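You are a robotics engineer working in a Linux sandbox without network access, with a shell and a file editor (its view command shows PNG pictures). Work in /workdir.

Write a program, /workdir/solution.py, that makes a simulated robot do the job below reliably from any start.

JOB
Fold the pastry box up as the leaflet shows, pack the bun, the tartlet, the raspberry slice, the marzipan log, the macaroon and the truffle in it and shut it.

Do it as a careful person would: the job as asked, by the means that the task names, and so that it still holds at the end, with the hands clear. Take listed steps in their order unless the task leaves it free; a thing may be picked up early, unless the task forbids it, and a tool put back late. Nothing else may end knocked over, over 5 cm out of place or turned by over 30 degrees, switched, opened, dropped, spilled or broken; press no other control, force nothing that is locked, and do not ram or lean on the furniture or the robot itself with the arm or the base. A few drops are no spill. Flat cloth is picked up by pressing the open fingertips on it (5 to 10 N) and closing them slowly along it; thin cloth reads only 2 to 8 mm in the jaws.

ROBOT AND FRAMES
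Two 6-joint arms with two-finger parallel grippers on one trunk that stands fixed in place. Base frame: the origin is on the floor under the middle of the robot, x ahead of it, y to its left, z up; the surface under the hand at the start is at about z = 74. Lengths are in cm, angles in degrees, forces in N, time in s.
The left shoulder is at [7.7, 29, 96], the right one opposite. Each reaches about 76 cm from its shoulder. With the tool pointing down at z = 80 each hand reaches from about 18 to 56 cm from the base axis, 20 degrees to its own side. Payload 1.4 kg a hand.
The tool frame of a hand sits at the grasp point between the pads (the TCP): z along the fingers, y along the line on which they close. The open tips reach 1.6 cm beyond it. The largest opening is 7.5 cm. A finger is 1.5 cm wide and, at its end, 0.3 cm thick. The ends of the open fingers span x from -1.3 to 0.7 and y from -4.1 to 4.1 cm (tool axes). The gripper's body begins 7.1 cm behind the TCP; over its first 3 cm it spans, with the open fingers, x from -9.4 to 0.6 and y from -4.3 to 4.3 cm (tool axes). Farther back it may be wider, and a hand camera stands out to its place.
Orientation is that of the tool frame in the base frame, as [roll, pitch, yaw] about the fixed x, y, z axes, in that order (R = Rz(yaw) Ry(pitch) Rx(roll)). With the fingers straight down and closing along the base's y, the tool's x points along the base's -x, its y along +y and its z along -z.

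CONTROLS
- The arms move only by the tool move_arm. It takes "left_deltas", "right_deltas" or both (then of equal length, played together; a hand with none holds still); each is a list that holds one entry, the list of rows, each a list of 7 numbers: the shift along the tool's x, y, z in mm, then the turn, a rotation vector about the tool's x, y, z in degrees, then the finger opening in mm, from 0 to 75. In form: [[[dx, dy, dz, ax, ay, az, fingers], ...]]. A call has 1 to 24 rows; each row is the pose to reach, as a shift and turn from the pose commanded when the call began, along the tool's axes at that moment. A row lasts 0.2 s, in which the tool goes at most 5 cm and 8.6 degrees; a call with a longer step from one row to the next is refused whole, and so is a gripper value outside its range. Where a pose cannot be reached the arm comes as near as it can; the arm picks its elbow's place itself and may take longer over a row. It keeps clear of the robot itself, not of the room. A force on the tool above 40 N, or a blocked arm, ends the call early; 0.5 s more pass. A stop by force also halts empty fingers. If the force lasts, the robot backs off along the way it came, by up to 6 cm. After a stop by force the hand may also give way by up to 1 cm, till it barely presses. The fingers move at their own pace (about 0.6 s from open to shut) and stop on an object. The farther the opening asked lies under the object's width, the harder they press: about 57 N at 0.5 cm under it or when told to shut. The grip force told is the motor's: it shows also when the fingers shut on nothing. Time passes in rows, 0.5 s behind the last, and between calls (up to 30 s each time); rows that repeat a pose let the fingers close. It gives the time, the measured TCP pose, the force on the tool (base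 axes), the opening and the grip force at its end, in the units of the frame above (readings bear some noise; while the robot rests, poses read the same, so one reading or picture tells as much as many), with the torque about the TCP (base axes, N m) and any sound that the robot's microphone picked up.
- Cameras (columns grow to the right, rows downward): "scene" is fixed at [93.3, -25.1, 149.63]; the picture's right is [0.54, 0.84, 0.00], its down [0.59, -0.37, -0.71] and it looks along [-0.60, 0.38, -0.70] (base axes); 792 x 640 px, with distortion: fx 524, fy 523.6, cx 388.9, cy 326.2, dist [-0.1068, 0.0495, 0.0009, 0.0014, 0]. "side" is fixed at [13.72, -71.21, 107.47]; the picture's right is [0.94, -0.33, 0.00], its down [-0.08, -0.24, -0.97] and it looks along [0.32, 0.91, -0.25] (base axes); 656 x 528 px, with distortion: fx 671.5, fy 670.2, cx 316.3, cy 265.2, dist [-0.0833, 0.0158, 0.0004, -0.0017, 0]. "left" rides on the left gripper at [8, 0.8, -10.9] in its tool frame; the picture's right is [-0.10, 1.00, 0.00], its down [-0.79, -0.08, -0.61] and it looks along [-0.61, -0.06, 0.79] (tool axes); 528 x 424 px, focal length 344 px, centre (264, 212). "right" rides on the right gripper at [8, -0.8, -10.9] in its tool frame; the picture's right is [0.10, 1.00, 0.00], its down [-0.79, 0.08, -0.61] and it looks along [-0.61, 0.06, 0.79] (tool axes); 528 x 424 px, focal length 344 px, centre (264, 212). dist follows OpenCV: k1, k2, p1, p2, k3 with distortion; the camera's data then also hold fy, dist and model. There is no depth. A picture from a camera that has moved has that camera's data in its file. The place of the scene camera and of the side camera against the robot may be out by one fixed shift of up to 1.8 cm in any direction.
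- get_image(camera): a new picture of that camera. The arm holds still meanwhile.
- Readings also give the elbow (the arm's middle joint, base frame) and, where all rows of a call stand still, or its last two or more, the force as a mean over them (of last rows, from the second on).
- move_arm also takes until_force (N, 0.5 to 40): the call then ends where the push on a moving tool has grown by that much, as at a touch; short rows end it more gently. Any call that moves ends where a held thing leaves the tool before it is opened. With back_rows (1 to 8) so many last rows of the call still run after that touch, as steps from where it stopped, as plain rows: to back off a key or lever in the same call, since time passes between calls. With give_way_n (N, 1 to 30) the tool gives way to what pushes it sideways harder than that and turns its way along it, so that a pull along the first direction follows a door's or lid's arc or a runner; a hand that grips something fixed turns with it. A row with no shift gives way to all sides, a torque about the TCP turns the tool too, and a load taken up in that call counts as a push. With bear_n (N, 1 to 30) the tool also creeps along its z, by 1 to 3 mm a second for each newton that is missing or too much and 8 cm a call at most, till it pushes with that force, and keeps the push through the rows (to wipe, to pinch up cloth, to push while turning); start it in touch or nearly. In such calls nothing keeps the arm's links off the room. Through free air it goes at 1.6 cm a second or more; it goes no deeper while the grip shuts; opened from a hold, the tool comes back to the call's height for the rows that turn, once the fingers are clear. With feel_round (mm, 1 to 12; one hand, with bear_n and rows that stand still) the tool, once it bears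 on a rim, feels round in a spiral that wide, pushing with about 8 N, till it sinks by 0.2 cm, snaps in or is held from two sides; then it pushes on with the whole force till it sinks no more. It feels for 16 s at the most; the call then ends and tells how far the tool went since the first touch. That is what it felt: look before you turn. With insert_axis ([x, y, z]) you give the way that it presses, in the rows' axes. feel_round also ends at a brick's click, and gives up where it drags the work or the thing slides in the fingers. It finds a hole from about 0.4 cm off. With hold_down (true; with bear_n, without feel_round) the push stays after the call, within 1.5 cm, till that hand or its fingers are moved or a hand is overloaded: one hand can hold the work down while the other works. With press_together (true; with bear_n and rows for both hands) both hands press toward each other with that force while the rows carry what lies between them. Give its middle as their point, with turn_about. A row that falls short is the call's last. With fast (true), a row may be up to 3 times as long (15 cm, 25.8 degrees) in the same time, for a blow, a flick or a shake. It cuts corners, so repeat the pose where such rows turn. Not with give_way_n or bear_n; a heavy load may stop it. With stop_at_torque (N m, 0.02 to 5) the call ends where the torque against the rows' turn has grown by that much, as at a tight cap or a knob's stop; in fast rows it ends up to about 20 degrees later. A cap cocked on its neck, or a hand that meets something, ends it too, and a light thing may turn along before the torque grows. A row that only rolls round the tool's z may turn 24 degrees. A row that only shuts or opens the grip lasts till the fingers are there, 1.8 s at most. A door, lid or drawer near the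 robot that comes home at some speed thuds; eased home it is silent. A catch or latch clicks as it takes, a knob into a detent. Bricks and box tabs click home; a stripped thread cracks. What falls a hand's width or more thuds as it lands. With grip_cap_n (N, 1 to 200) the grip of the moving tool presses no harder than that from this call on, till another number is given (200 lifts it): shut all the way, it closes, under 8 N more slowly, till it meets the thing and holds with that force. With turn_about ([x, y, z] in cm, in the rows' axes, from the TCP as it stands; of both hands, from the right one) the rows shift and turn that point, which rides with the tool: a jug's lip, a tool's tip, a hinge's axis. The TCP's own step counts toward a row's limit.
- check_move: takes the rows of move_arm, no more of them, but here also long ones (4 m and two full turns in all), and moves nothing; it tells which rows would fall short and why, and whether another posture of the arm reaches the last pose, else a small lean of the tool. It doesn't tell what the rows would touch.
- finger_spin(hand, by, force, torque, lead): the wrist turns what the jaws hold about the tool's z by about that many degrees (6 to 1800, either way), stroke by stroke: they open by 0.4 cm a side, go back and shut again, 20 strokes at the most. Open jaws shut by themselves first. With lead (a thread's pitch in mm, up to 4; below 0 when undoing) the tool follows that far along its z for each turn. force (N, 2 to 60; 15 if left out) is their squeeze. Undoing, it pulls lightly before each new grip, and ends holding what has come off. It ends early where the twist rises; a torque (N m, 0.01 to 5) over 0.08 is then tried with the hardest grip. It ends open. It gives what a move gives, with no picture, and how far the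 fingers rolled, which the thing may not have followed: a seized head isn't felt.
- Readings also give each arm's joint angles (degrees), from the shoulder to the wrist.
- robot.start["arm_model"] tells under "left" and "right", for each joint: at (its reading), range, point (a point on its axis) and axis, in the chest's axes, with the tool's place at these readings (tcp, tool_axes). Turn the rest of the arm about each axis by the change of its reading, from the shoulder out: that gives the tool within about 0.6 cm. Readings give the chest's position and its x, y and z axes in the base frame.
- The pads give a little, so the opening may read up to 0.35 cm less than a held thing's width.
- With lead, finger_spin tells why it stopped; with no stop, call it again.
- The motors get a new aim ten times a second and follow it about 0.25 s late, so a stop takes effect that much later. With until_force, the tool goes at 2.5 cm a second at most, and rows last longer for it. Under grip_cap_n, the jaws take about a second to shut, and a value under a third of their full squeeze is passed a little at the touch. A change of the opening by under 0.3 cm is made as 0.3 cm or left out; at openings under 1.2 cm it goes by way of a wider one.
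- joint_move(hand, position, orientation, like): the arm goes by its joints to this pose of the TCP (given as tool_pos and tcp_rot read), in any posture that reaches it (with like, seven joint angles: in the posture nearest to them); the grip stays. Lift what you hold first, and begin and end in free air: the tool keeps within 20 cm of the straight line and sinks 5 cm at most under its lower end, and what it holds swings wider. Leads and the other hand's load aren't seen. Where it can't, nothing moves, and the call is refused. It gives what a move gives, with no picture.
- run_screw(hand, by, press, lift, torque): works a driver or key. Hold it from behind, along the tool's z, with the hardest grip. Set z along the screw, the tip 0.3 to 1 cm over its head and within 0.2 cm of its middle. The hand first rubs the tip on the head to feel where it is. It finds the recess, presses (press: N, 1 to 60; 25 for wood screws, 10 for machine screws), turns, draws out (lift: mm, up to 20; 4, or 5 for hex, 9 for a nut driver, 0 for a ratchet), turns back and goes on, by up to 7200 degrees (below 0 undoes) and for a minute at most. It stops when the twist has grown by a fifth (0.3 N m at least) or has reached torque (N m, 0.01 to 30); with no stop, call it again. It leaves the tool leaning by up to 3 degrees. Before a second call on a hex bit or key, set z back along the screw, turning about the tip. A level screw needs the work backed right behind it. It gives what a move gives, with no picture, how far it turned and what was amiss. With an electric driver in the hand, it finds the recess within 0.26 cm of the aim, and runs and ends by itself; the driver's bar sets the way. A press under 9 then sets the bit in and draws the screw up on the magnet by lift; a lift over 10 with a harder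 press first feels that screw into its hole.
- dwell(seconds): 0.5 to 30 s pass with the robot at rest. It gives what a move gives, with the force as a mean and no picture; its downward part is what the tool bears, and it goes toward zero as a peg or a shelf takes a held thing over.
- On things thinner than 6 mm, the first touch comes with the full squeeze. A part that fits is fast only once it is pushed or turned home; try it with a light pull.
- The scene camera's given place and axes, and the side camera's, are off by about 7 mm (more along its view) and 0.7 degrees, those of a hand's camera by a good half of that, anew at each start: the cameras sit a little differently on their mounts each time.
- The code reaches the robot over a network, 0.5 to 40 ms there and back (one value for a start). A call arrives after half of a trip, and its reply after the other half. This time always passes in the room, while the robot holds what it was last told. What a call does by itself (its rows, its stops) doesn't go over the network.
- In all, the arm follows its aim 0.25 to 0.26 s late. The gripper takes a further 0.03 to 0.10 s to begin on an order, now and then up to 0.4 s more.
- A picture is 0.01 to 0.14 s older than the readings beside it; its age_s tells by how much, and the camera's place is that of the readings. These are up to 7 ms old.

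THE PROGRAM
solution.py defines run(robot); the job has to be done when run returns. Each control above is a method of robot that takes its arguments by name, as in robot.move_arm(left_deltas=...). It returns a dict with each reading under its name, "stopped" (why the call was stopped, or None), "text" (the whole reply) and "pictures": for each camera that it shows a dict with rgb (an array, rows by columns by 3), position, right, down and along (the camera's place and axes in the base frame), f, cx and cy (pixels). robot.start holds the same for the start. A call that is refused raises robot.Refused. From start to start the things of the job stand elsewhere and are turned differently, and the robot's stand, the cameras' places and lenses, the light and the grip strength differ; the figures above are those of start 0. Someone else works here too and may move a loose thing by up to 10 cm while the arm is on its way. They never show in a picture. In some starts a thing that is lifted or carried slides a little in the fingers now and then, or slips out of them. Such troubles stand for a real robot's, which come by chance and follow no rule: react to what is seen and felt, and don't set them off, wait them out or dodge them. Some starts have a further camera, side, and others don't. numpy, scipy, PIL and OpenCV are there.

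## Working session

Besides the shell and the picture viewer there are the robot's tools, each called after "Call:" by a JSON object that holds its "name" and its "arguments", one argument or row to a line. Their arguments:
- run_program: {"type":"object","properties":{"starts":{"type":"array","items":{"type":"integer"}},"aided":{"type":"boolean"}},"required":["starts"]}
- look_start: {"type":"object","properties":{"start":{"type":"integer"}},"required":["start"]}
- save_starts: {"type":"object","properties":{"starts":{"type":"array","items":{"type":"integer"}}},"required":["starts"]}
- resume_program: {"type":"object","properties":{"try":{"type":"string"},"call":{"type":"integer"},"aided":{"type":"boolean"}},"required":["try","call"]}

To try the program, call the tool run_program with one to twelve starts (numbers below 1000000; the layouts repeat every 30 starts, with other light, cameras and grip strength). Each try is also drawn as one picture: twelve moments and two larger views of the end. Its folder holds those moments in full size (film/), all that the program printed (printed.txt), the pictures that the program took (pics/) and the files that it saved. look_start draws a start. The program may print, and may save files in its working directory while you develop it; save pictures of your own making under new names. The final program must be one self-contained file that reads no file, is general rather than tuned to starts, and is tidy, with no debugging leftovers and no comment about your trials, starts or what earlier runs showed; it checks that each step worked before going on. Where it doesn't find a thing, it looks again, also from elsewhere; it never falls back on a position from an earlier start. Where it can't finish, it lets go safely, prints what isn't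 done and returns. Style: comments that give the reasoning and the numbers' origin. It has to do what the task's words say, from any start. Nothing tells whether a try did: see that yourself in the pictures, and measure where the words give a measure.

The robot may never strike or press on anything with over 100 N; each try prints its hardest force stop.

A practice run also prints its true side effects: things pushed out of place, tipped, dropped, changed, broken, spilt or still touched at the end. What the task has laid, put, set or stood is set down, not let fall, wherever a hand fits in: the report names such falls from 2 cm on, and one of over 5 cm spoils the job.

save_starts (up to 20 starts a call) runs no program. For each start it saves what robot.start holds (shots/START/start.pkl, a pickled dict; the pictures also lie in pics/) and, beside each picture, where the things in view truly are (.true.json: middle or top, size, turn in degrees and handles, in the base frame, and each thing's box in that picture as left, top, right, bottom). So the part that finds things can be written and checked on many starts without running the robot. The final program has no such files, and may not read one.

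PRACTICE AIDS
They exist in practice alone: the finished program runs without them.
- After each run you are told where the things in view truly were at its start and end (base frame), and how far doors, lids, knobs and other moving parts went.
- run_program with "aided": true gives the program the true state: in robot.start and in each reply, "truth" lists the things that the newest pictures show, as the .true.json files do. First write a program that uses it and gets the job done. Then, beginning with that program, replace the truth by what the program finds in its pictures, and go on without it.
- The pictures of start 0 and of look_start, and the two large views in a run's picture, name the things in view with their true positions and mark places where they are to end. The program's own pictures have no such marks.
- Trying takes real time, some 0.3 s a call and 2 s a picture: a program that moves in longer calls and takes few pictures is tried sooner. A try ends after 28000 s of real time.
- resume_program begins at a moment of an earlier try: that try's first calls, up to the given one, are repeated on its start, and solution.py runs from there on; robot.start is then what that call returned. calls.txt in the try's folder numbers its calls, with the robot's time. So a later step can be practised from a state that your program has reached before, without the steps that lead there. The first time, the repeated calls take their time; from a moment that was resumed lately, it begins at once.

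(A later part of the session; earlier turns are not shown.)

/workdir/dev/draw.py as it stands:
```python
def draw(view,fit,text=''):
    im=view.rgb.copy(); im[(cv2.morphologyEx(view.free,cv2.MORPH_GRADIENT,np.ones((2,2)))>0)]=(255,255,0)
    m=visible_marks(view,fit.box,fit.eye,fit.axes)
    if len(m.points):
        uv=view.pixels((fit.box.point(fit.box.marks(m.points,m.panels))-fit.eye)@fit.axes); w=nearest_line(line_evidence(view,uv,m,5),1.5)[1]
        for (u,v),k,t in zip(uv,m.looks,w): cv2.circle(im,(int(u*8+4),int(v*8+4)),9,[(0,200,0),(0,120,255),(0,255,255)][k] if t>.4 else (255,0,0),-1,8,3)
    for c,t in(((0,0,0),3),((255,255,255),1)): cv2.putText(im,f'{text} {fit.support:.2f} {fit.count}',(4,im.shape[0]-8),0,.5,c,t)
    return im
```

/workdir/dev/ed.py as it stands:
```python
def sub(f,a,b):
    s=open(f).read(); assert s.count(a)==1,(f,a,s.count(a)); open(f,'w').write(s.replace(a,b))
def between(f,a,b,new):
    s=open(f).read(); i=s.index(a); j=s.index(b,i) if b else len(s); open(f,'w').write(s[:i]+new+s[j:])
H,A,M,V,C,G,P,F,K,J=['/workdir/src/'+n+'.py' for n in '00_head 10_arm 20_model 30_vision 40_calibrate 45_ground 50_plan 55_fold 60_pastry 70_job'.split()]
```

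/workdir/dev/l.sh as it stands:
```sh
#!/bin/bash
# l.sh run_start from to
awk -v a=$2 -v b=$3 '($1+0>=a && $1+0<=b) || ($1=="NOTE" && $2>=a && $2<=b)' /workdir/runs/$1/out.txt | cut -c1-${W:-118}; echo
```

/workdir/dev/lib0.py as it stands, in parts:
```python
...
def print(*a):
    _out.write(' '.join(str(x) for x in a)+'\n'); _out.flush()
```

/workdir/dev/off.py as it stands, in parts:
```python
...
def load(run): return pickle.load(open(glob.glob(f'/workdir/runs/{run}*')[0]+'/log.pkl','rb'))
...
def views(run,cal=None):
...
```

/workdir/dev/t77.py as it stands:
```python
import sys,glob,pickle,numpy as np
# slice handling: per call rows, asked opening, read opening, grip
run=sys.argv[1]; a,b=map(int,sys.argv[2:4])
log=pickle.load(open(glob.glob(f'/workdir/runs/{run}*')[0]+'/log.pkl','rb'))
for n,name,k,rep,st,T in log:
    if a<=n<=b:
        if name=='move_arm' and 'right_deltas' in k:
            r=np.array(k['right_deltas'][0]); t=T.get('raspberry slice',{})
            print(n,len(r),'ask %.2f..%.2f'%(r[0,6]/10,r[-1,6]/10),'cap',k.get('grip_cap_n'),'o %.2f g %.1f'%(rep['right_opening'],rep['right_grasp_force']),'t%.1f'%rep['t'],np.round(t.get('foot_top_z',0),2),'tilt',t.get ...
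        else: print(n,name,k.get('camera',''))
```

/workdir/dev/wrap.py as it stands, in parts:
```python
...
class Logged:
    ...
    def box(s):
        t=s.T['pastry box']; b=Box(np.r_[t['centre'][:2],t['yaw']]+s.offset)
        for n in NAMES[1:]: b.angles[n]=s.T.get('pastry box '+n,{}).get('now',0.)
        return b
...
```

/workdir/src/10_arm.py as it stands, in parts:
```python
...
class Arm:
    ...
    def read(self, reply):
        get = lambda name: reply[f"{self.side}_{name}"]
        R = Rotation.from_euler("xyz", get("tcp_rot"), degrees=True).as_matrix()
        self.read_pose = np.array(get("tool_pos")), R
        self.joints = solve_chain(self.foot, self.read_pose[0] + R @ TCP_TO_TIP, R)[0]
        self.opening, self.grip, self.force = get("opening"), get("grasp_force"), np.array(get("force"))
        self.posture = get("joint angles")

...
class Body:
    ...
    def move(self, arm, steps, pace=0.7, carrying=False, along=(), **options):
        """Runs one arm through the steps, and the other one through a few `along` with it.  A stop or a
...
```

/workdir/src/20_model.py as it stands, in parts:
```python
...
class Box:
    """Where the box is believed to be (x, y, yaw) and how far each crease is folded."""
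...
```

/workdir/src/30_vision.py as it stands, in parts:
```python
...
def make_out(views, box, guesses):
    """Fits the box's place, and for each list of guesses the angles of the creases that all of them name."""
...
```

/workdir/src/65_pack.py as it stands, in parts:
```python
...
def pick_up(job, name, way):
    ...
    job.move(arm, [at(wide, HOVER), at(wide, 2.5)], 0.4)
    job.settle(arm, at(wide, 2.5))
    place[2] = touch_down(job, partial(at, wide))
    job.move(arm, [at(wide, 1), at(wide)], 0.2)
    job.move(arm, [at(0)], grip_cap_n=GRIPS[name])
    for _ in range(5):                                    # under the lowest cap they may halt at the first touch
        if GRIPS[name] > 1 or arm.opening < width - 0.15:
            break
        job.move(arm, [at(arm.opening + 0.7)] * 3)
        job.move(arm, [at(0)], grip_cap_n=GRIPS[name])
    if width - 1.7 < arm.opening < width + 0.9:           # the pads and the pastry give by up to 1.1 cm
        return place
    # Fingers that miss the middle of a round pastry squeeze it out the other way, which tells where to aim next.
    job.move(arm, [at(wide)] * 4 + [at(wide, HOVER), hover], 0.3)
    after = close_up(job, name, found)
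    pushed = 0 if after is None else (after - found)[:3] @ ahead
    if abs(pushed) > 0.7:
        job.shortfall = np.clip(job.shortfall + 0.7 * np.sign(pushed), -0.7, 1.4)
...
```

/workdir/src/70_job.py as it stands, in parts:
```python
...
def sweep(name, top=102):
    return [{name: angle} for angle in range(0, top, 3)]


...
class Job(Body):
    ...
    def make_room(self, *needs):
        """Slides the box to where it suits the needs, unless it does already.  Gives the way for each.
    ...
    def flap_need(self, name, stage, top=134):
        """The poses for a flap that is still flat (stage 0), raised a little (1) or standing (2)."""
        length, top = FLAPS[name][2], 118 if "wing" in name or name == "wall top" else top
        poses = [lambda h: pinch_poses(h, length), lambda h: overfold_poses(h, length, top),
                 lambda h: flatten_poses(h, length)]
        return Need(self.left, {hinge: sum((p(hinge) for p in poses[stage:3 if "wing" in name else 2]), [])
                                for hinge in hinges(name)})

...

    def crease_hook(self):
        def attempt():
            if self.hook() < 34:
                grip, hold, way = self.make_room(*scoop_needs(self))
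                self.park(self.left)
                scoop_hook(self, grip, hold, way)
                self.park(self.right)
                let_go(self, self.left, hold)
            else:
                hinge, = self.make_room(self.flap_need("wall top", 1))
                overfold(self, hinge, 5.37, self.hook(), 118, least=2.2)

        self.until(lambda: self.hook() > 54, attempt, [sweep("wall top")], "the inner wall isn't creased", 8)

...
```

View /tmp/m.png

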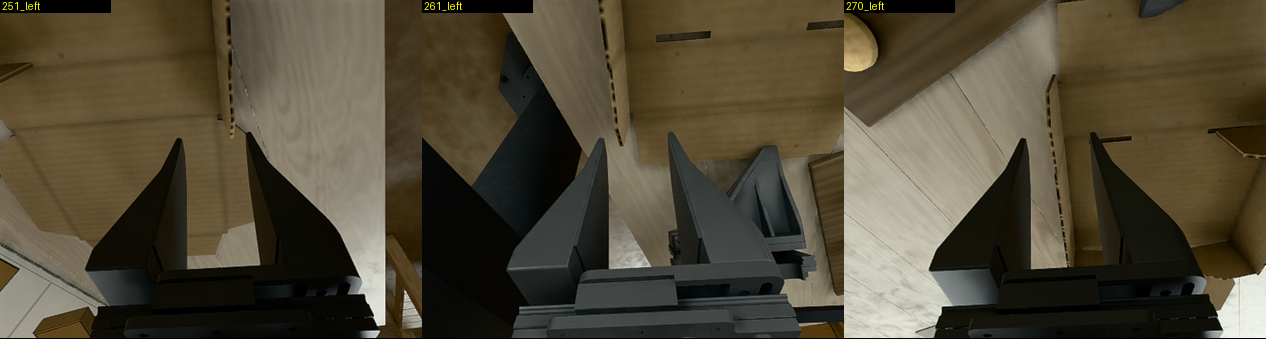

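```bash
cd /workdir && grep -n "def make_out" -A42 src/30_vision.py; cat > dev/t86.py <<'EOF'
exec(open('/workdir/dev/off.py').read())
run='127_start6001'; E={e[0]:e for e in load(run)}; Vs={n:v for n,c,v,b,arm in views(run) if 268<n<305 and c=='left'}; print(list(Vs))
for pair in ((270,272),(281,284),(298,301)):
    st=E[pair[0]][4]; box=Box(st['place'],st['angles']); box.angles.update({'wall top':0,'front wall':0,'inner wall':0})
    for top in (102,85,55):
        f=make_out([Vs[n] for n in pair],box,[sweep('wall top',top)]); print(pair,top,'T %.0f'%f.box.angles['wall top'],'sup %.2f'%f.support,f.box.place)
EOF
python dev/t86.py
```

```text
253:def make_out(views, box, guesses):
254-    """Fits the box's place, and for each list of guesses the angles of the creases that all of them name."""
255-    groups = [[name for name in group[0] if all(name in guess for guess in group)] for group in guesses]
256-    creases = sum(groups, [])
257-    fit = fit_box(views, box, unknown=creases)
258-    if fit.support < 0.65:
259-        fit = max(fit, find_box(views, box, 6, 18, 0.7, creases), key=merit)
260-    box = fit.box
261-    if fit.support < 0.5:
262-        return fit
263-    for k, group in enumerate(guesses):
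264-        box = best_guess(views, box, group, sum(groups[k + 1:], []))
265-    return fit_box(views, box, creases, blurs=(4, 3, 2, 1.5, 1.5), roam=0.5)
266-
267-
[270, 272, 274, 281, 284, 286, 298, 301, 303]
(270, 272) 102 T 99 sup 0.90 [ 41.64  26.79 -16.42]
(270, 272) 85 T 20 sup 0.88 [ 41.57  26.65 -16.45]
(270, 272) 55 T 20 sup 0.88 [ 41.57  26.65 -16.45]
(281, 284) 102 T 23 sup 0.89 [37.95 21.73 -0.44]
(281, 284) 85 T 23 sup 0.89 [37.95 21.73 -0.44]
(281, 284) 55 T 23 sup 0.89 [37.95 21.73 -0.44]
(298, 301) 102 T 23 sup 0.85 [37.94 21.61 -0.44]
(298, 301) 85 T 23 sup 0.85 [37.94 21.61 -0.44]
(298, 301) 55 T 23 sup 0.85 [37.94 21.61 -0.44]
```

```bash
cd /workdir && cat > /tmp/e4.py <<'EOF'
exec(open('/workdir/dev/ed.py').read())
sub(J,'''    def crease_hook(self):
        def attempt():''','''    def crease_hook(self):
        """The scoop leaves it under 50 degrees and the fold in the hand under 70: the looks expect no more."""
        guesses = sweep("wall top", 53)

        def attempt():''')
sub(J,'''                hinge, = self.make_room(self.flap_need("wall top", 1))
''','''                guesses[:] = sweep("wall top", 77)
                hinge, = self.make_room(self.flap_need("wall top", 1))
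''')
sub(J,'attempt, [sweep("wall top")], "the inner','attempt, [guesses], "the inner')
EOF
python /tmp/e4.py; grep -H "Trouble in\|NOTE.*stopped" runs/127*/out.txt | grep -v "6001\|left the tool" | sed 's/runs.127_start//; s/.out.txt//' | cut -c1-150; python dev/sum.py 127 | grep "^####\|back " | sed 's/touch -\?[0-9.]*; //g; s/pick  //g' | cut -c1-520
```

```text
4022:   NOTE 83 stopped in row 5 (left hand): the force on the tool passed its limit at 40 N (the readings are from after the stop); the commanded pos
4022:>> Trouble in pinch_up stopped in row 5 (left hand): the force on the tool passed its limit at 40 N (the readings are from after the 
4027:>> Trouble in pick_up the truffle seems to have been moved
4036:   NOTE 124 stopped in row 2 (left hand): the force on the tool passed its limit at 40 N (the readings are from after the stop); the commanded po
4036:>> Trouble in pinch_up stopped in row 2 (left hand): the force on the tool passed its limit at 40 N (the readings are from after the 
6003:>> Trouble in pick_up the tartlet seems to have been moved
6005:   NOTE 383 stopped in row 2 (left hand): the force on the tool passed its limit at 40 N (the readings are from after the stop); the commanded po
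6005:>> Trouble in pinch_up stopped in row 2 (left hand): the force on the tool passed its limit at 40 N (the readings are from after the 
6008:   NOTE 481 stopped in row 9 (left hand): the arm was blocked (hand on something outside); the commanded pose is now the measured one
6008:>> Trouble in pinch_up stopped in row 9 (left hand): the arm was blocked (hand on something outside); the commanded pose is now the m
#### 127_start4022 
 [back 643] 648 bun ; pick e-0.7,-0.5 z-0.5 o4.4; 669 bun in ; 671 tar e-0.7,-0.6; pick e-0.8,-0.3 z-0.5 o4.8; !LOST! 690 tar ; z-0.4 o4.8; 710 tar in ; 713 ras ; z-0.5 o3.0; BOX MOVED; →; 747 ras e-0.7,-0.2; z-0.5 o3.0; 767 ras in ; 770 mar e-0.8,-0.6; pick e-0.8,-0.8 z-0.6 o2.5; 792 mar in ; 794 mac ; z-0.5 o3.6; 814 mac in ; 816 tru e-0.8,-0.4; pick e-1.3,-0.6 z-0.6 o3.0; 838 tru in ; 
#### 127_start4027 
 [back 594] 599 bun ; o4.4; 620 bun in ; 622 tar ; o4.8; 644 tar in ; 646 ras ; o3.0; 670 ras in ; 672 mar ; o2.5; 695 mar in ; 697 mac e-0.4,-0.7; o3.6; 717 mac in ; 719 tru ; o3.1; BOX MOVED; →; 752 tru e-0.5,-0.7; !the truffle seems to have been moved! 760 tru ; o3.1; 778 tru in ; 
#### 127_start4034 
 [back 680] 685 bun ; o4.4; 704 bun in ; 706 tar ; o4.8; 725 tar in ; 728 ras e-0.8,-0.3; pick e-0.7,-0.1 o3.0; 750 ras in ; 753 mar ; z-0.3 o2.5; 772 mar in ; 774 mac ; pick e-0.8,-0.3 z-0.4 o3.6; 795 mac ?; 798 tru ; z-0.4 o3.1; 817 tru in ; 
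#### 127_start4036 
 [back 656] 675 bun ; z-0.4 o4.4; 695 bun in ; 697 tar ; z-0.3 o4.8; 716 tar in ; 718 ras ; pick e-0.7,-0.6 z-0.4 o3.0; 738 ras in ; 740 mar e-0.2,-0.7; pick e-0.6,-0.7 z-0.4 o2.5; 759 mar in ; 761 mac e-0.5,-0.7; pick e-0.8,-0.4 z-0.5 o3.6; 781 mac in ; 783 tru e-0.3,-0.7; z-0.5 o3.1; 803 tru in ; 
#### 127_start4037 
 [back 720] 732 bun e-1.0,-1.0; pick e-1.2,-0.6 z-0.4 o4.4; 753 bun in ; 755 tar e-1.0,-0.8; pick e-1.2,-0.5 o4.8; 772 tar in ; 774 ras e-0.5,-0.9; z-0.4 o2.7; 798 ras in ; 800 mar e-0.6,-1.0; o2.5; 819 mar in ; 821 mac e-0.2,-0.8; pick e-0.7,-0.7 z-0.4 o3.6; 841 mac in ; 843 tru ; o3.1; 862 tru in ; 
#### 127_start6001 
#### 127_start6003 
 [back 690] 703 bun ; z-0.4 o4.4; 722 bun in ; 724 tar e-0.4,-0.8; !the tartlet seems to have been moved! 732 tar ; z-0.3 o4.8; 751 tar in ; 754 ras ; z-0.3 o3.0; 775 ras in ; 778 mar ; z-0.4 o2.5; 799 mar in ; 802 mac e-0.8,-0.3; pick e-0.9,-0.4 z-0.5 o3.6; 822 mac in ; 824 tru ; pick e-0.7,-0.5 z-0.5 o3.2; 843 tru in ; 
#### 127_start6005 
 [back 632] 646 bun e-0.8,-0.3; pick e-1.0,-0.4 z-0.3 o4.5; 667 bun in ; 669 tar e-1.0,-0.7; pick e-1.0,-0.3 z-0.3 o4.8; 690 tar in ; 692 ras e-1.0,-0.3; pick e-0.9,-0.2 z-0.3 o3.0; 716 ras in ; 719 mar e-1.2,-0.3; pick e-1.3,-0.0 z-0.3 o2.5; 742 mar in ; 744 mac e-1.2,-0.3; pick e-1.3,0.1 z-0.3 o3.6; 764 mac in ; 766 tru e-1.4,-0.4; pick e-1.5,0.1 z-0.3 o3.1; 786 tru in ; 
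#### 127_start6008 
 [back 626] 638 bun ; o4.5; 658 bun in ; 660 tar e-0.2,-0.8; o4.8; 681 tar in ; 683 ras ; o2.9; BOX MOVED; →; 723 ras ; o2.7; 743 ras in ; 745 mar e-0.3,-0.8; pick e-0.4,-0.7 o2.5; 763 mar in ; 765 mac ; o3.6; 784 mac in ; 786 tru e-0.3,-0.7; o3.1; 806 tru in ; 
#### 127_start6011 
 [back 704] 708 bun ; o4.4; 726 bun in ; 728 tar ; o4.8; 748 tar in ; 751 ras ; z-0.3 o2.9; 771 ras in e0.4,0.9; 773 mar ; a15 o2.4; 793 mar in ; 796 mac ; z-0.4 o3.6; 816 mac in ; 818 tru ; o3.1; 836 tru in ; 
#### 127_start6020 
 [back 649] 661 bun ; o4.4; 681 bun in ; 684 tar e-0.2,-0.8; o4.8; 704 tar in ; 707 ras ; o3.0; 730 ras in ; 732 mar ; pick e-0.4,-0.8 o2.5; 754 mar in ; 756 mac e-0.8,-0.6; pick e-0.9,-0.2 o3.6; !LOST! 773 mac ; o3.6; 793 mac in ; 795 tru ; o3.1; 815 tru in ; 
#### 127_start6029 
 [back 761] 781 bun ; z-0.4 o4.4; 802 bun in ; 804 tar ; z-0.4 o4.8; BOX MOVED; →; 835 tar ; z-0.4 o4.8; 854 tar in ; 856 ras ; z-0.4 o2.9; 883 ras in ; 885 mar e-0.7,-0.4; pick e-0.8,-0.2 z-0.5 o2.5; 906 mar in ; 908 mac e-0.7,-0.5; z-0.6 o3.6; 930 mac in ; 966 tru e-0.9,-0.4; pick e-1.0,-0.3 z-0.6 o3.1; 988 tru in ; 
```

```bash
cd /workdir && python dev/t77.py 127_start4037 782 792 | cut -c1-150; python dev/t77.py 127_start6008 728 738 | cut -c1-150; for s in 4022 4027 4034 4036 6003 6005 6011 6020 6029; do python - <<EOF
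import pickle
log=pickle.load(open('runs/127_start$s/log.pkl','rb')); o=[]
for e in log:
    if e[1]=='move_arm' and e[2].get('grip_cap_n')==1: o.append('%.2f/%.1f'%(e[3]['right_opening'],e[3]['right_grasp_force']))
print($s,o)
EOF
done; bash dev/l.sh 127_start6029 930 967 | cut -c1-150; bash dev/l.sh 127_start4022 680 691 | cut -c1-190;  bash dev/l.sh 127_start6020 765 773 | cut -c1-190
```

```text
782 2 ask 5.45..5.45 cap None o 5.45 g 0.0 t1880.3 [74.8 76.6] tilt 0 
783 2 ask 5.45..5.45 cap None o 5.47 g 0.3 t1881.2 [74.8 76.6] tilt 0 
784 2 ask 5.45..5.45 cap None o 5.47 g 0.0 t1882.2 [74.8 76.6] tilt 0 
785 4 ask 5.45..5.45 cap None o 5.45 g 0.2 t1883.5 [74.8 76.6] tilt 0 
786 1 ask 0.00..0.00 cap 1 o 3.08 g 0.4 t1885.7 [74.8 76.6] tilt 0 
787 3 ask 3.78..3.78 cap None o 3.77 g 0.0 t1887.0 [74.8 76.6] tilt 0 
788 1 ask 0.00..0.00 cap 1 o 2.67 g 4.7 t1888.7 [74.8 76.7] tilt 1 
789 24 ask 0.00..0.00 cap None o 2.67 g 5.1 t1894.1 [78.3 80.6] tilt 5 
790 20 ask 0.00..0.00 cap None o 2.67 g 4.9 t1898.6 [80.3 82.2] tilt 1 
791 4 ask 0.00..0.00 cap None o 2.67 g 4.6 t1900.1 [80.1 82. ] tilt 1 
792 get_image scene
728 4 ask 5.46..5.46 cap None o 5.47 g 0.1 t1737.5 [74.8 76.6] tilt 0 
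729 4 ask 5.46..5.46 cap None o 5.47 g 0.0 t1738.8 [74.8 76.6] tilt 0 
730 2 ask 5.46..5.46 cap None o 5.47 g 0.1 t1739.7 [74.8 76.6] tilt 0 
731 2 ask 5.46..5.46 cap None o 5.47 g 0.1 t1740.6 [74.8 76.6] tilt 0 
732 4 ask 5.46..5.46 cap None o 5.47 g 0.1 t1741.9 [74.8 76.6] tilt 0 
733 1 ask 0.00..0.00 cap 1 o 3.09 g 0.6 t1744.2 [74.8 76.6] tilt 0 
734 3 ask 3.79..3.79 cap None o 3.78 g 0.1 t1745.5 [74.8 76.6] tilt 0 
735 1 ask 0.00..0.00 cap 1 o 2.71 g 4.4 t1747.2 [74.8 76.6] tilt 0 
736 14 ask 0.00..0.00 cap None o 2.71 g 4.3 t1750.5 [80.3 82.2] tilt 0 
737 4 ask 0.00..0.00 cap None o 2.71 g 4.0 t1751.8 [80.2 82. ] tilt 0 
738 6 ask 0.00..0.00 cap None o 2.71 g 4.0 t1753.5 [74.4 76.3] tilt 0 
4022 ['3.02/0.8', '3.04/3.1']
4027 ['3.02/1.2']
4034 ['3.02/1.0']
4036 ['3.02/0.6']
6003 ['2.96/1.3']
6005 ['3.01/0.3']
6011 ['2.94/1.9']
6020 ['3.02/0.6']
6029 ['3.07/0.7', '3.07/1.0', '2.90/1.9']
931 r -9.1,-61.9,21.99 z-0,0 o0.00 g44 f3,-2,2
933 r 10.7,-38.8,23.33 z10,-10 o7.46 g0 f4,2,2
934 r -1.5,-0.8,19.24 z25,0 o7.46 g0 f1,1,2
936 r 11.8,-33.2,22.51 z11,1 o7.46 g0 f8,4,3
937 r 14.7,-56.4,19.68 z8,13 o7.46 g0 f-1,0,1
939 r 9.8,-49.4,22.87 z5,-5 o7.46 g0 f8,-0,3
940 r 14.3,-45.0,19.24 z4,-15 o7.46 g0 f-7,-2,-1
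942 r 8.6,-32.5,22.93 z4,7 o7.46 g0 f-9,-2,-6
943 r 11.3,-27.2,19.07 z-3,15 o7.46 g0 f8,2,2
945 r 3.1,-23.8,22.60 z8,-2 o7.46 g0 f-6,-6,-4
946 r 3.4,-18.8,19.30 z11,-10 o7.46 g0 f2,1,2
948 r -8.0,-10.1,19.23 z13,-7 o7.46 g0 f3,8,2
950 r 15.5,-41.4,22.97 z13,-3 o7.46 g0 f-13,-3,-6
951 r 16.8,-57.9,15.79 z15,-4 o7.46 g0 f3,-0,3
953 r 18.1,-40.9,15.64 z15,-0 o7.46 g0 f10,-0,3
955 r 14.0,-27.8,15.70 z13,7 o7.46 g0 f7,3,2
957 r 4.4,-13.9,15.29 z10,10 o7.46 g0 f7,7,1
959 r -9.3,-4.4,15.34 z7,13 o7.46 g0 f4,8,2
961 r -5.1,-53.2,19.22 z-13,-8 o7.46 g0 f-4,2,-1
963 r -3.7,-42.8,19.19 z-13,7 o7.46 g0 f-2,-1,1
965 r -1.8,-35.8,19.16 z-13,8 o7.46 g0 f-0,-1,1
967 r -0.5,-37.4,6.16 z32,11 o7.46 g0 f1,0,3

680 r 12.9,-45.2,0.73 z22,0 o7.18 g0 f-0,1,2
681 r 12.8,-45.1,0.52 z22,0 o4.76 g5 f-1,-0,1
   NOTE 682 stopped in row 11 (right hand): the held thing left the tool; the commanded pose is now the measured one
682 r 12.3,-27.9,4.72 z18,12 o1.72 g0 f6,3,-2
683 r 12.3,-27.9,4.63 z18,12 o0.00 g8 f0,0,0
684 r 10.6,-29.1,11.70 z17,12 o0.00 g7 f-0,1,-2
685 r 10.6,-29.1,22.70 z17,12 o0.00 g7 f-5,-3,-4
686 r 10.5,-29.1,22.84 z17,12 o0.00 g8 f-2,-1,-2
687 r 12.6,-29.8,19.11 z8,-13 o7.49 g0 f-5,-4,-1
689 r 14.1,-36.1,18.76 z8,-13 o7.49 g0 f3,2,2
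691 r 13.6,-34.1,18.49 z21,-4 o7.49 g0 f7,4,1

765 r -0.7,-40.9,1.18 z34,5 o5.99 g0 f1,-0,3
766 r -0.7,-40.9,1.19 z34,5 o3.58 g5 f-1,-0,1
   NOTE 767 stopped in row 12 (right hand): the held thing left the tool; the commanded pose is now the measured one
767 r 9.6,-25.8,4.77 z27,18 o0.00 g2 f1,0,-0
768 r 9.6,-25.8,4.74 z27,18 o0.00 g2 f0,0,0
769 r 7.0,-27.3,11.46 z27,18 o0.00 g2 f-6,-3,-2
770 r 7.0,-27.2,22.47 z26,18 o0.00 g2 f-2,-2,-2
771 r 7.0,-27.2,22.51 z26,18 o0.00 g2 f1,-0,-1
772 r 9.8,-27.8,19.06 z7,-13 o7.50 g0 f-0,-1,0
```

```bash
cd /workdir && for r in 118 119 120 121 122 123; do echo "== $r"; grep ">> X" runs/${r}_start4022/out.txt | cut -c6-110 | awk '{printf "%s | ", $0} END{print ""}' | cut -c1-1500; done
```

```text
== 118
h0 cap2 3.02/1.7 2.96/2.9! 2.94/1.9 t0 2.94/1.7 2.94/2.0 | h0 cap2 2.89/1.9 2.89/2.2 2.89/2.0 t0 2.89/1.6 2.89/1.1 | h0 cap2 3.12/2.5 3.12/1.1 2.94/1.5! t0 2.83/0.1! 2.55/1.6 | h0 cap2 2.39/2.5 2.42/2.8 2.39/1.8 t0 2.39/2.4 2.39/1.6 | h0 cap2 2.42/1.8 2.42/1.7 2.42/1.7 t1 2.42/1.7 2.42/1.9 | h0.4 cap2 2.44/1.6 2.44/1.3 2.44/1.7 t1 2.44/1.9 2.44/0.6 | h0.4 cap2 2.39/2.1 2.39/1.9 2.39/2.4 t1 2.39/2.4 2.39/2.0 | h0.4 cap2 2.52/1.3 2.55/2.7 2.55/2.3 t1 2.55/2.3 2.55/2.7 | h0.4 cap2 2.47/1.5 2.47/2.3 2.47/2.6 t1 2.47/2.2 2.47/3.2 | h0.4 cap2 2.42/2.1 2.42/2.5 2.42/2.0 t1 2.42/2.3 2.42/1.5 | pos n1 3.41/0.1 2.81/0.0 2.81/0.1 2.81/0.1 t0 2.81/0.1 2.81/0.1 | pos n3 3.41/0.1 2.81/0.2 2.81/0.0 2.81/0.1 t0 2.81/0.1 2.81/0.0 | pos n1 3.41/0.1 2.81/0.1 2.81/0.1 2.81/0.1 t0 2.81/0.0 2.81/0.1 | pos n3 3.41/0.0 2.81/0.1 2.81/0.1 2.81/0.0 t0 2.81/0.1 2.81/0.1 | pos2 n1 3.12/0.0 2.81/0.2 2.81/0.2 2.81/0.1 t0 2.81/0.0 2.81/0.1 | pos2 n3 3.12/0.0 2.81/0.1 2.81/0.1 2.81/0.1 t0 2.81/0.1 2.81/0.1 | 
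== 119
2.94/1.4>2.94/2.4 3.07/2.7>3.07/1.8 2.94/3.6>2.94/2.6 3.07/1.4>3.07/0.9 2.83/1.9>2.83/2.1 3.17/2.2>3.17/2 | 
== 120
0.3 2 0 z 77.04 2.63/5.8 2.65/4.5 2.65/4.7 2.68/4.3 2.68/4.5 2.73/3.1 2.73/4.1 2.83/1.7 2.86/1.6 2.86/2.0 | 0.6 2 0 z 77.39 2.13/15.2 2.21/5.5 2.26/4.1 2.26/4.2 2.26/4.2 2.39/2.5 2.42/1.9 2.42/2.0 2.47/1.4 2.47/1. | 0.3 3 0 z 77.07 2.03/14.6 2.16/7.1 2.16/7.2 2.18/6.6 2.21/5.6 2.29/2.2 2.31/3.3 2.34/2.0 2.34/2.6 2.37/2. | 0.3 3.5 0 z 77.09 1.74/16.3 1.79/8.3 1.82/6.8 1.82/7.3 1.85/5.9 1.92/3.7 1.95/3.1 1.98/2.7 2.00/1.9 2.00/ | 0 3.5 0 z 76.82 1.46/21.2 1.46/7.9 1.64/3.4 1.66/2.7 1.69/7.2 1.72/7.9 1.74/6.8 1.74/7.2 1.77/5.8 1.77/6. | 0.3 4 0 z 77.06 1.30/7.5 1.35/7.5 1.38/4.1 1.38/8.4 1.40/3.9 1.40/7.0 1.40/8.8 1.43/3.8 1.43/4.4 1.43/8.6 | 0.3 200 2.8 z 77.07 2.81/0.0 2.81/0.0 2.81/0.0 2.81/0.0 2.81/0.0 2.81/0.0 2.81/0.0 2.81/0.0 2.81/0.0 2.81 | 
== 121
0 3.2 2.9 z 76.83 2.70/7.9 2.91/0.1 2.91/0.1 2.91/0.0 2.91/0.0 2.91/0.0 2.91/0.0 2.91/0.1 2.91/0.1 2.91/0 | 
== 122
0 1 z 76.76 2.91/1.7 3.04/2.2 3.20/2.0 3.20/0.6 3.04/2.2 3.17/2.5 3.02/3.0 2.94/2.3 2.99/1.2 3.02/1.4 2.9 | 0.4 1 z 77.18 2.91/1.3 3.15/2.1 2.99/1.9 3.12/1.7 3.17/1.3 3.07/1.1 2.94/1.7 3.15/0.9 3.07/0.6 2.99/1.1 3 | 0.7 1 z 77.46 2.91/1.0 3.04/1.8 3.07/1.4 3.20/1.0 3.02/1.5 2.94/2.1 2.89/1.4 3.09/0.3 3.04/1.7 2.96/1.3 2 | 0.4 1.4 z 77.12 2.94/1.7 2.89/2.0 3.02/2.0 3.04/0.9 2.86/2.2 2.68/4.4 3.12/1.7>2.73/3.3 2.96/1.8 2.68/4.4 | 
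== 123
0 2.91/5.9 2.76/3.0 t1 h0.1 2.76/3.2 t0 h0.1 2.73/2.8 | 0.8 2.96/1.1 2.96/1.6 t1 h-0.1 2.96/1.0 t1 h-0.1 2.96/1.2 | -0.8 2.68/4.2 2.68/4.8 t1 h-0.3 2.68/4.7 t0 h-0.2 2.68/4.9 | 0 2.99/1.1 2.99/1.5 t1 h-0.1 2.99/0.8 t0 h-0.3 2.99/1.3 | 0.8 3.02/1.0 3.02/0.8 t1 h-0.1 3.02/1.2 t0 h-0.2 3.02/0.6 | -0.8 2.94/1.1 2.94/1.5 t1 h-0.0 2.94/1.7 t0 h-0.2 2.94/1.4 | 0 2.96/1.0 2.96/1.8 t0 h-0.2 2.96/0.9 t0 h-0.3 2.96/1.2 | 0.8 2.91/1.9 2.91/1.7 t2 h-0.0 2.91/2.2 t2 h-0.1 2.91/2.1 | -0.8 2.94/1.6 2.94/1.4 t1 h-0.0 2.94/1.5 t0 h-0.1 2.94/1.8 | 0 3.04/0.8 3.04/0.6 t1 h-0.1 3.04/1.1 t0 h-0.2 3.04/1.4 | 0.8 2.96/1.4 2.96/1.7 t0 h-0.1 2.96/1.2 t0 h-0.2 2.96/1.2 | -0.8 2.91/1.7 2.91/2.3 t1 h-0.1 2.91/1.8 t0 h-0.2 2.91/2.2 | 0 2.94/1.2 2.94/1.3 t1 h-0.2 2.94/1.4 t0 h-0.3 2.94/1.5 | 0.8 2.96/0.7 2.96/1.6 t1 h-0.1 2.96/1.1 t0 h-0.2 2.96/1.6 | -0.8 2.99/1.4 step 2.65/4.7 2.65/4.9 t0 h-0.0 2.65/4.3 t1 h-0.1 2.65/4.2 | 0 2.73/3.4 2.73/4.1 t1 h-0.1 2.73/3.4 t0 h-0.1 2.73/2.9 | 0.8 3.04/0.8 step 2.50/6.4 1.82/6.1 t1 h0.1 1.82/6.4 t1 h0.0 1.82/6.1 | -0.8 2.16/1.7 2.16/1.5 t1 h-0.0 2.16/1.7 t1 h-0.0 2.16/1.1 | 0 2.16/1.1 2.16/1.3 t3 h0.6 2.16/0.5 t3 h0.5 2.16/1.1 | 0.8 2.18/1.6 2.18/1.1 t1 h-0.1 2.18/1.2 t0 h-0.0 2.18/1.2 | -0.8 2.13/0.8 2.13/1.2 t1 h-0.2 2.13/1.4 t0 h-0.3 2.13/1.6 | 0 2.24/1.0 stopped in row 5 (right hand): the held thing left the tool; | 
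```

```bash
cd /workdir && cat > /tmp/e5.py <<'EOF'
exec(open('/workdir/dev/ed.py').read())
PK='/workdir/src/65_pack.py'
sub(PK,'''        job.move(arm, [at(arm.opening + 0.7)] * 3)
''','''        job.move(arm, [at(wide)] * 3)
''')
EOF
python /tmp/e5.py; cat src/00_head.py; sed -n 1,130p src/10_arm.py | grep -n '#\|"""' | cut -c1-130; grep -h '#\|"""' src/20_model.py src/30_vision.py src/40_calibrate.py src/45_ground.py src/50_plan.py | cut -c1-130
```

```text
"""Fold the pastry box, pack six pastries in it and shut it.

Units are cm, degrees, N and N m.  A hand's pose is that of the point midway between the ends of its
fingertips, in the base frame, as corrected by the calibration that the program makes at its start.
"""
import re
from collections import namedtuple
from contextlib import suppress
from functools import partial

import cv2
import numpy as np
from scipy.ndimage import distance_transform_edt
from scipy.sparse import coo_matrix
from scipy.sparse.csgraph import dijkstra
from scipy.spatial.transform import Rotation

TABLE = 74.0                      # the task's figure; the calibration takes up what it is out by
X, Y, UP = np.eye(3)
DOWN = np.diag([-1.0, 1.0, -1.0])  # the tool's axes with the fingers straight down


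class Trouble(Exception):
    """A step went wrong in a way that another attempt may mend."""


class GiveUp(Exception):
    """The job can't be finished."""


def unit(v):
    v = np.asarray(v, float)
    return v / np.linalg.norm(v)


def turn(axis, degrees):
    return cv2.Rodrigues(np.radians(degrees) * np.asarray(axis, float))[0]


def turn_vector(R):
    return Rotation.from_matrix(R).as_rotvec(degrees=True)


def rotations(axis, degrees):
    """Turns about a unit axis, for an array of angles."""
    x, y, z = axis
    K, angle = np.array([[0, -z, y], [z, 0, -x], [-y, x, 0]]), np.radians(degrees)[..., None, None]
    return np.eye(3) + np.sin(angle) * K + (1 - np.cos(angle)) * (K @ K)


def sin(degrees):
    return np.sin(np.radians(degrees))


def cos(degrees):
    return np.cos(np.radians(degrees))


def wrap(degrees):
    return (degrees + 180) % 360 - 180


def grid(*axes):
    """All combinations of the given values, one to a row."""
    return np.stack(np.meshgrid(*axes, indexing="ij"), -1).reshape(-1, len(axes))


def pointing_down(closing):
    """The tool's axes with the fingers straight down, closing along the given level direction."""
    y = unit(closing)
    return np.column_stack([np.cross(y, -UP), y, -UP])


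1:# ---------------------------------------------------------------------------------------- the arms
3:# Link sizes are those of the robot's arm model.  The arm is a turret, three parallel pitch joints
4:# and a two-joint wrist; the fingertips lie 4.4 cm off the last joint's axis.
8:STRETCH = 51.3                                         # shoulder to pitch joint, just short of straight
10:PLATFORM = 15, 93                                      # the x and z within which the controller keeps the hands out
11:STIFFNESS = np.array([80, 80, 80, 10, 10, 10.0])       # N m/rad: joint lag against the force read
13:# Points of the blocks that cover the trunk in pictures: the platform, the turrets, the post and its head.
18:# The left hand's camera in the tool frame (from the tips); the right one is its mirror image.
22:# What the calibration seeks, and how large each part is apt to be: six joint offsets, a shift of
23:# the arm's foot, and a shift and a turn of the camera on its mount.
26:# A pose to reach with an opening in cm, and the force that the hand is to exert there, acting at a point.
31:    """Tip pose, joint axes and points on them, for the joint angles q (arrays of them, too)."""
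49:    """Joint angles for tip poses (arrays of them, too) and the stretch that they ask of the arm."""
66:    """One arm: its readings, its calibration and the pose that it was last told."""
76:        self.aim, self.sure = self.read_pose, True        # the last command, and whether it is known exactly
97:        """Corners of convex bodies that cover the arm: two fingers (wedges), the hand, the links."""
111:        """How far poses lie within the arm's range, in degrees (1 cm of stretch or of room counts as 4)."""
117:        """The room that the controller, going by the readings, has left between the hand and the platform
118:        under the shoulders.  The balls are those that match the answers of check_move."""
127:        """The stops hold for the true angles, and the controller minds them in the read ones."""
# ----------------------------------------------------------------------------------------- the box
# The blank as measured in the hand cameras' pictures.  Its frame lies in the middle of the base,
# halfway through the 0.3 cm card, with y toward the lid.
CUT, CREASE, RIM, SLOT = range(4)      # the rim's two creases lie too close to be told apart while flat
    """A point on a panel's crease, the direction into the panel and the axis that folds it up."""
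    """These panels and all that hang on them."""
    """Each panel's turn and shift from where it lies in the flat blank."""
    """Points along all that shows as a line: cut edges, creases and the two slots."""
    """At what share of the way from the eye to each point each panel is met (inf where it isn't)."""
    """Where the box is believed to be (x, y, yaw) and how far each crease is folded."""
        """Whether points lie over the base."""
        """A step given in the box's frame, in the base frame."""
        """Points of the flat blank, where the folds have taken them (in the box's frame)."""
# ---------------------------------------------------------------------------------- seeing the box
OUTLINE, FAINT, BUSY = range(3)      # how a mark shows: card against table, a crease, card on card
BLURS = 7, 5, 3.5, 2.5, 2, 1.5, 1.5  # how far, in pixels, a mark feels for its line in each round of a fit
# A fit holds the first camera with what is known of its pose, the standard errors of the place and
# the loose creases, the marks found and sought on each panel, and the share found of all sought.
    """A picture with its camera, and the maps that things are found by."""
        """`arm` carries the camera, `others` may be in its way, and `mount` is a fixed camera's true pose."""
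            # The given axes are rounded, so the nearest true turn stands in for them.
        # The cameras deepen dark colours, each by its own amount; adding some grey evens that out.
        # log(red / blue) ignores light and shade; card stands about 0.27 above the table in it.
        # The flutes in a cut edge show as dark dashes, which make the picture busy there.
        """1 where no part of the robot is in the way.  A hand's body fills the last quarter of its own picture."""
        """Pixels of points given in the camera's own axes."""
            r2 = np.minimum(x * x + y * y, 1.3)           # the polynomial holds only within the picture
    """The marks, the way off each across the line of sight, and whether the mark is part of the outline:
    an edge or a folded crease, beside which a ray meets no panel (all in the box's frame)."""
    """The box's marks that this camera sees, and what each should look like from there."""
    scale = view.picture["f"] / distance                                   # pixels to the cm
    """How much each pixel within reach along each mark's normal looks like that mark, 0 to 1."""
    # The shadow under a raised flap is browner than the card.  It fades out slowly, which is no edge,
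    # and against it the true edge shows as a drop in light.
    width = np.clip(np.round(0.4 * marks.scale), 2, 7).astype(int)[:, None]      # half a crease's width
    # Each is scaled by about half of what a true line gives; a dip over 0.2 is a slot, not a crease.
    """The offset of the line within about `blur` pixels of each mark, and the trust in it."""
    """Draws the box's marks onto the lines in the pictures.  It varies the box's place (by about
    crease is left out."""
        pivot, R = view.eye + 16 * view.axes[:, 2], turn(tilt, 1)             # about the fingertips
    """Marks that find their line count for a guess, and those that don't against it."""
    """The likeliest places within span (cm) and swing (degrees), on a grid of that pitch: those where
    card colour lies inside the box's outline and table colour outside it."""
    """The best fit from the likeliest places in each picture."""
    """The box with those crease angles that the pictures bear out best.  The three likeliest of the
    guesses, if they are unlike each other, are refined before they are compared."""
    """Fits the box's place, and for each list of guesses the angles of the creases that all of them name."""
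# ------------------------------------------------------------------------------------- calibration
# The joints read up to 5 degrees off, which puts the fingertips 2 cm out.  The flat blank is a good
# target: each picture of it tells where the camera truly was, and a few postures tell the offsets.
REPEAT = np.repeat([0.07, 0.2], 3)      # cm and degrees that the joints' play leaves unexplained
    """The calibration and the blank's place (known within `doubt`) that best explain the sights,
    each of which is a view and its fit.  Also gives each sight's misfit in standard deviations."""
        if round_ > 1:                                    # a picture that was misread loses its say
    """Where the camera stood over the box.  Before the calibration the box may show up to 5 cm from
    where it is expected, which is more than a fit feels its way over."""
    """Each round reads the pictures anew from where the last one put the camera, so one that is read right
    leads to the others.  Gives the box as they show it, or None if they don't agree."""
    """The pose whose camera looks that way at the target, and has it in the clear upper part of its
    picture (26 degrees off the fingers)."""
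    """Whether points, given in a hand camera's axes, show in its picture, clear of the hand and its shut fingers."""
    """Poses that look at the box and are as unlike in their joint angles as may be, in a short round."""
# ---------------------------------------------------------------------------------- the free table
    """Where the table is bare, from pictures of the scene camera with the arms in different places,
    and from those that the left hand took for its calibration."""
        # The hand's camera is more easily misled, so it only fills in the table and the board where the robot
        # hides them from the other.  What is left is taken to be like the nearest cell seen.
        # Slivers of table colour are no room, and specks such as knots in the wood are no obstacles.
        # The board is the one broad dark patch.  A hand may pass over it, but not over what else there is.
        # The box may overhang the near edge, where all but the board is the floor or the robot itself.
        """The near edge runs across the robot's front, and the blank overhangs it by 5 cm at most.  The robot
        places where 2 cm of table follow on 2 cm of something else."""
        """The cells seen, those bare, those in deep shade and those of dark wood.  The table's colour drifts
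        with the glare, so it is learnt round the blank and followed outward."""
            # The leaflet is 0.15 bluer than the table; shade makes the table a little redder as well as darker.
        # Close by the leaflet the shade is up to three times as red as that.
        """How near, at each place of the box, these points of its frame come to an obstacle (below 0
        inside one).  The pastries on their board are 3 cm high, and the leaflet leans back."""
# -------------------------------------------------------------------------- a place for each step
# No one place of the box suits every fold, and the table has little room to spare.  So each step
# names its needs: for a hand, the poses (in the box's frame) of each way in which it could be done.
COMFORT = np.array([6.0, 1.5, 2.0])     # to spare: degrees in the joints, cm to obstacles, cm to the table's edge
HOME = np.array([37, 22, 0])            # the place that suits most steps; staying near it saves moves
    """The hand's outermost points: fingertips, finger roots and plates, camera."""
    """How well each place suits the needs (1 is well, 0 is barely), and the best way for each need."""
                if step.force is not None and step.force[2] < -5:     # a press needs the table under it
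        # Ways are listed best first; a later one has to be clearly easier.
    """The place that suits the needs best, and the grip and the path that take the box there."""
    # A running mean takes the stairs out of the grid's path.
```

```bash
cd /workdir && python dev/wrapl.py; python dev/dups.py; cat src/*.py > solution.py && cp solution.py /tmp/sol_v4.py && python -c "import ast;ast.parse(open('solution.py').read())" && grep -n "open(\|pickle\|truth\|print(" solution.py; awk 'length>120' solution.py | wc -l
```

```text
dups []
unused ['HOOKS', 'half_planes', 'run']
2412:                print(f"Stopped: {reason}.  Not done: {', '.join(what for what, _ in steps)}.")
2415:        print("The box is folded, packed and shut.")
0
```

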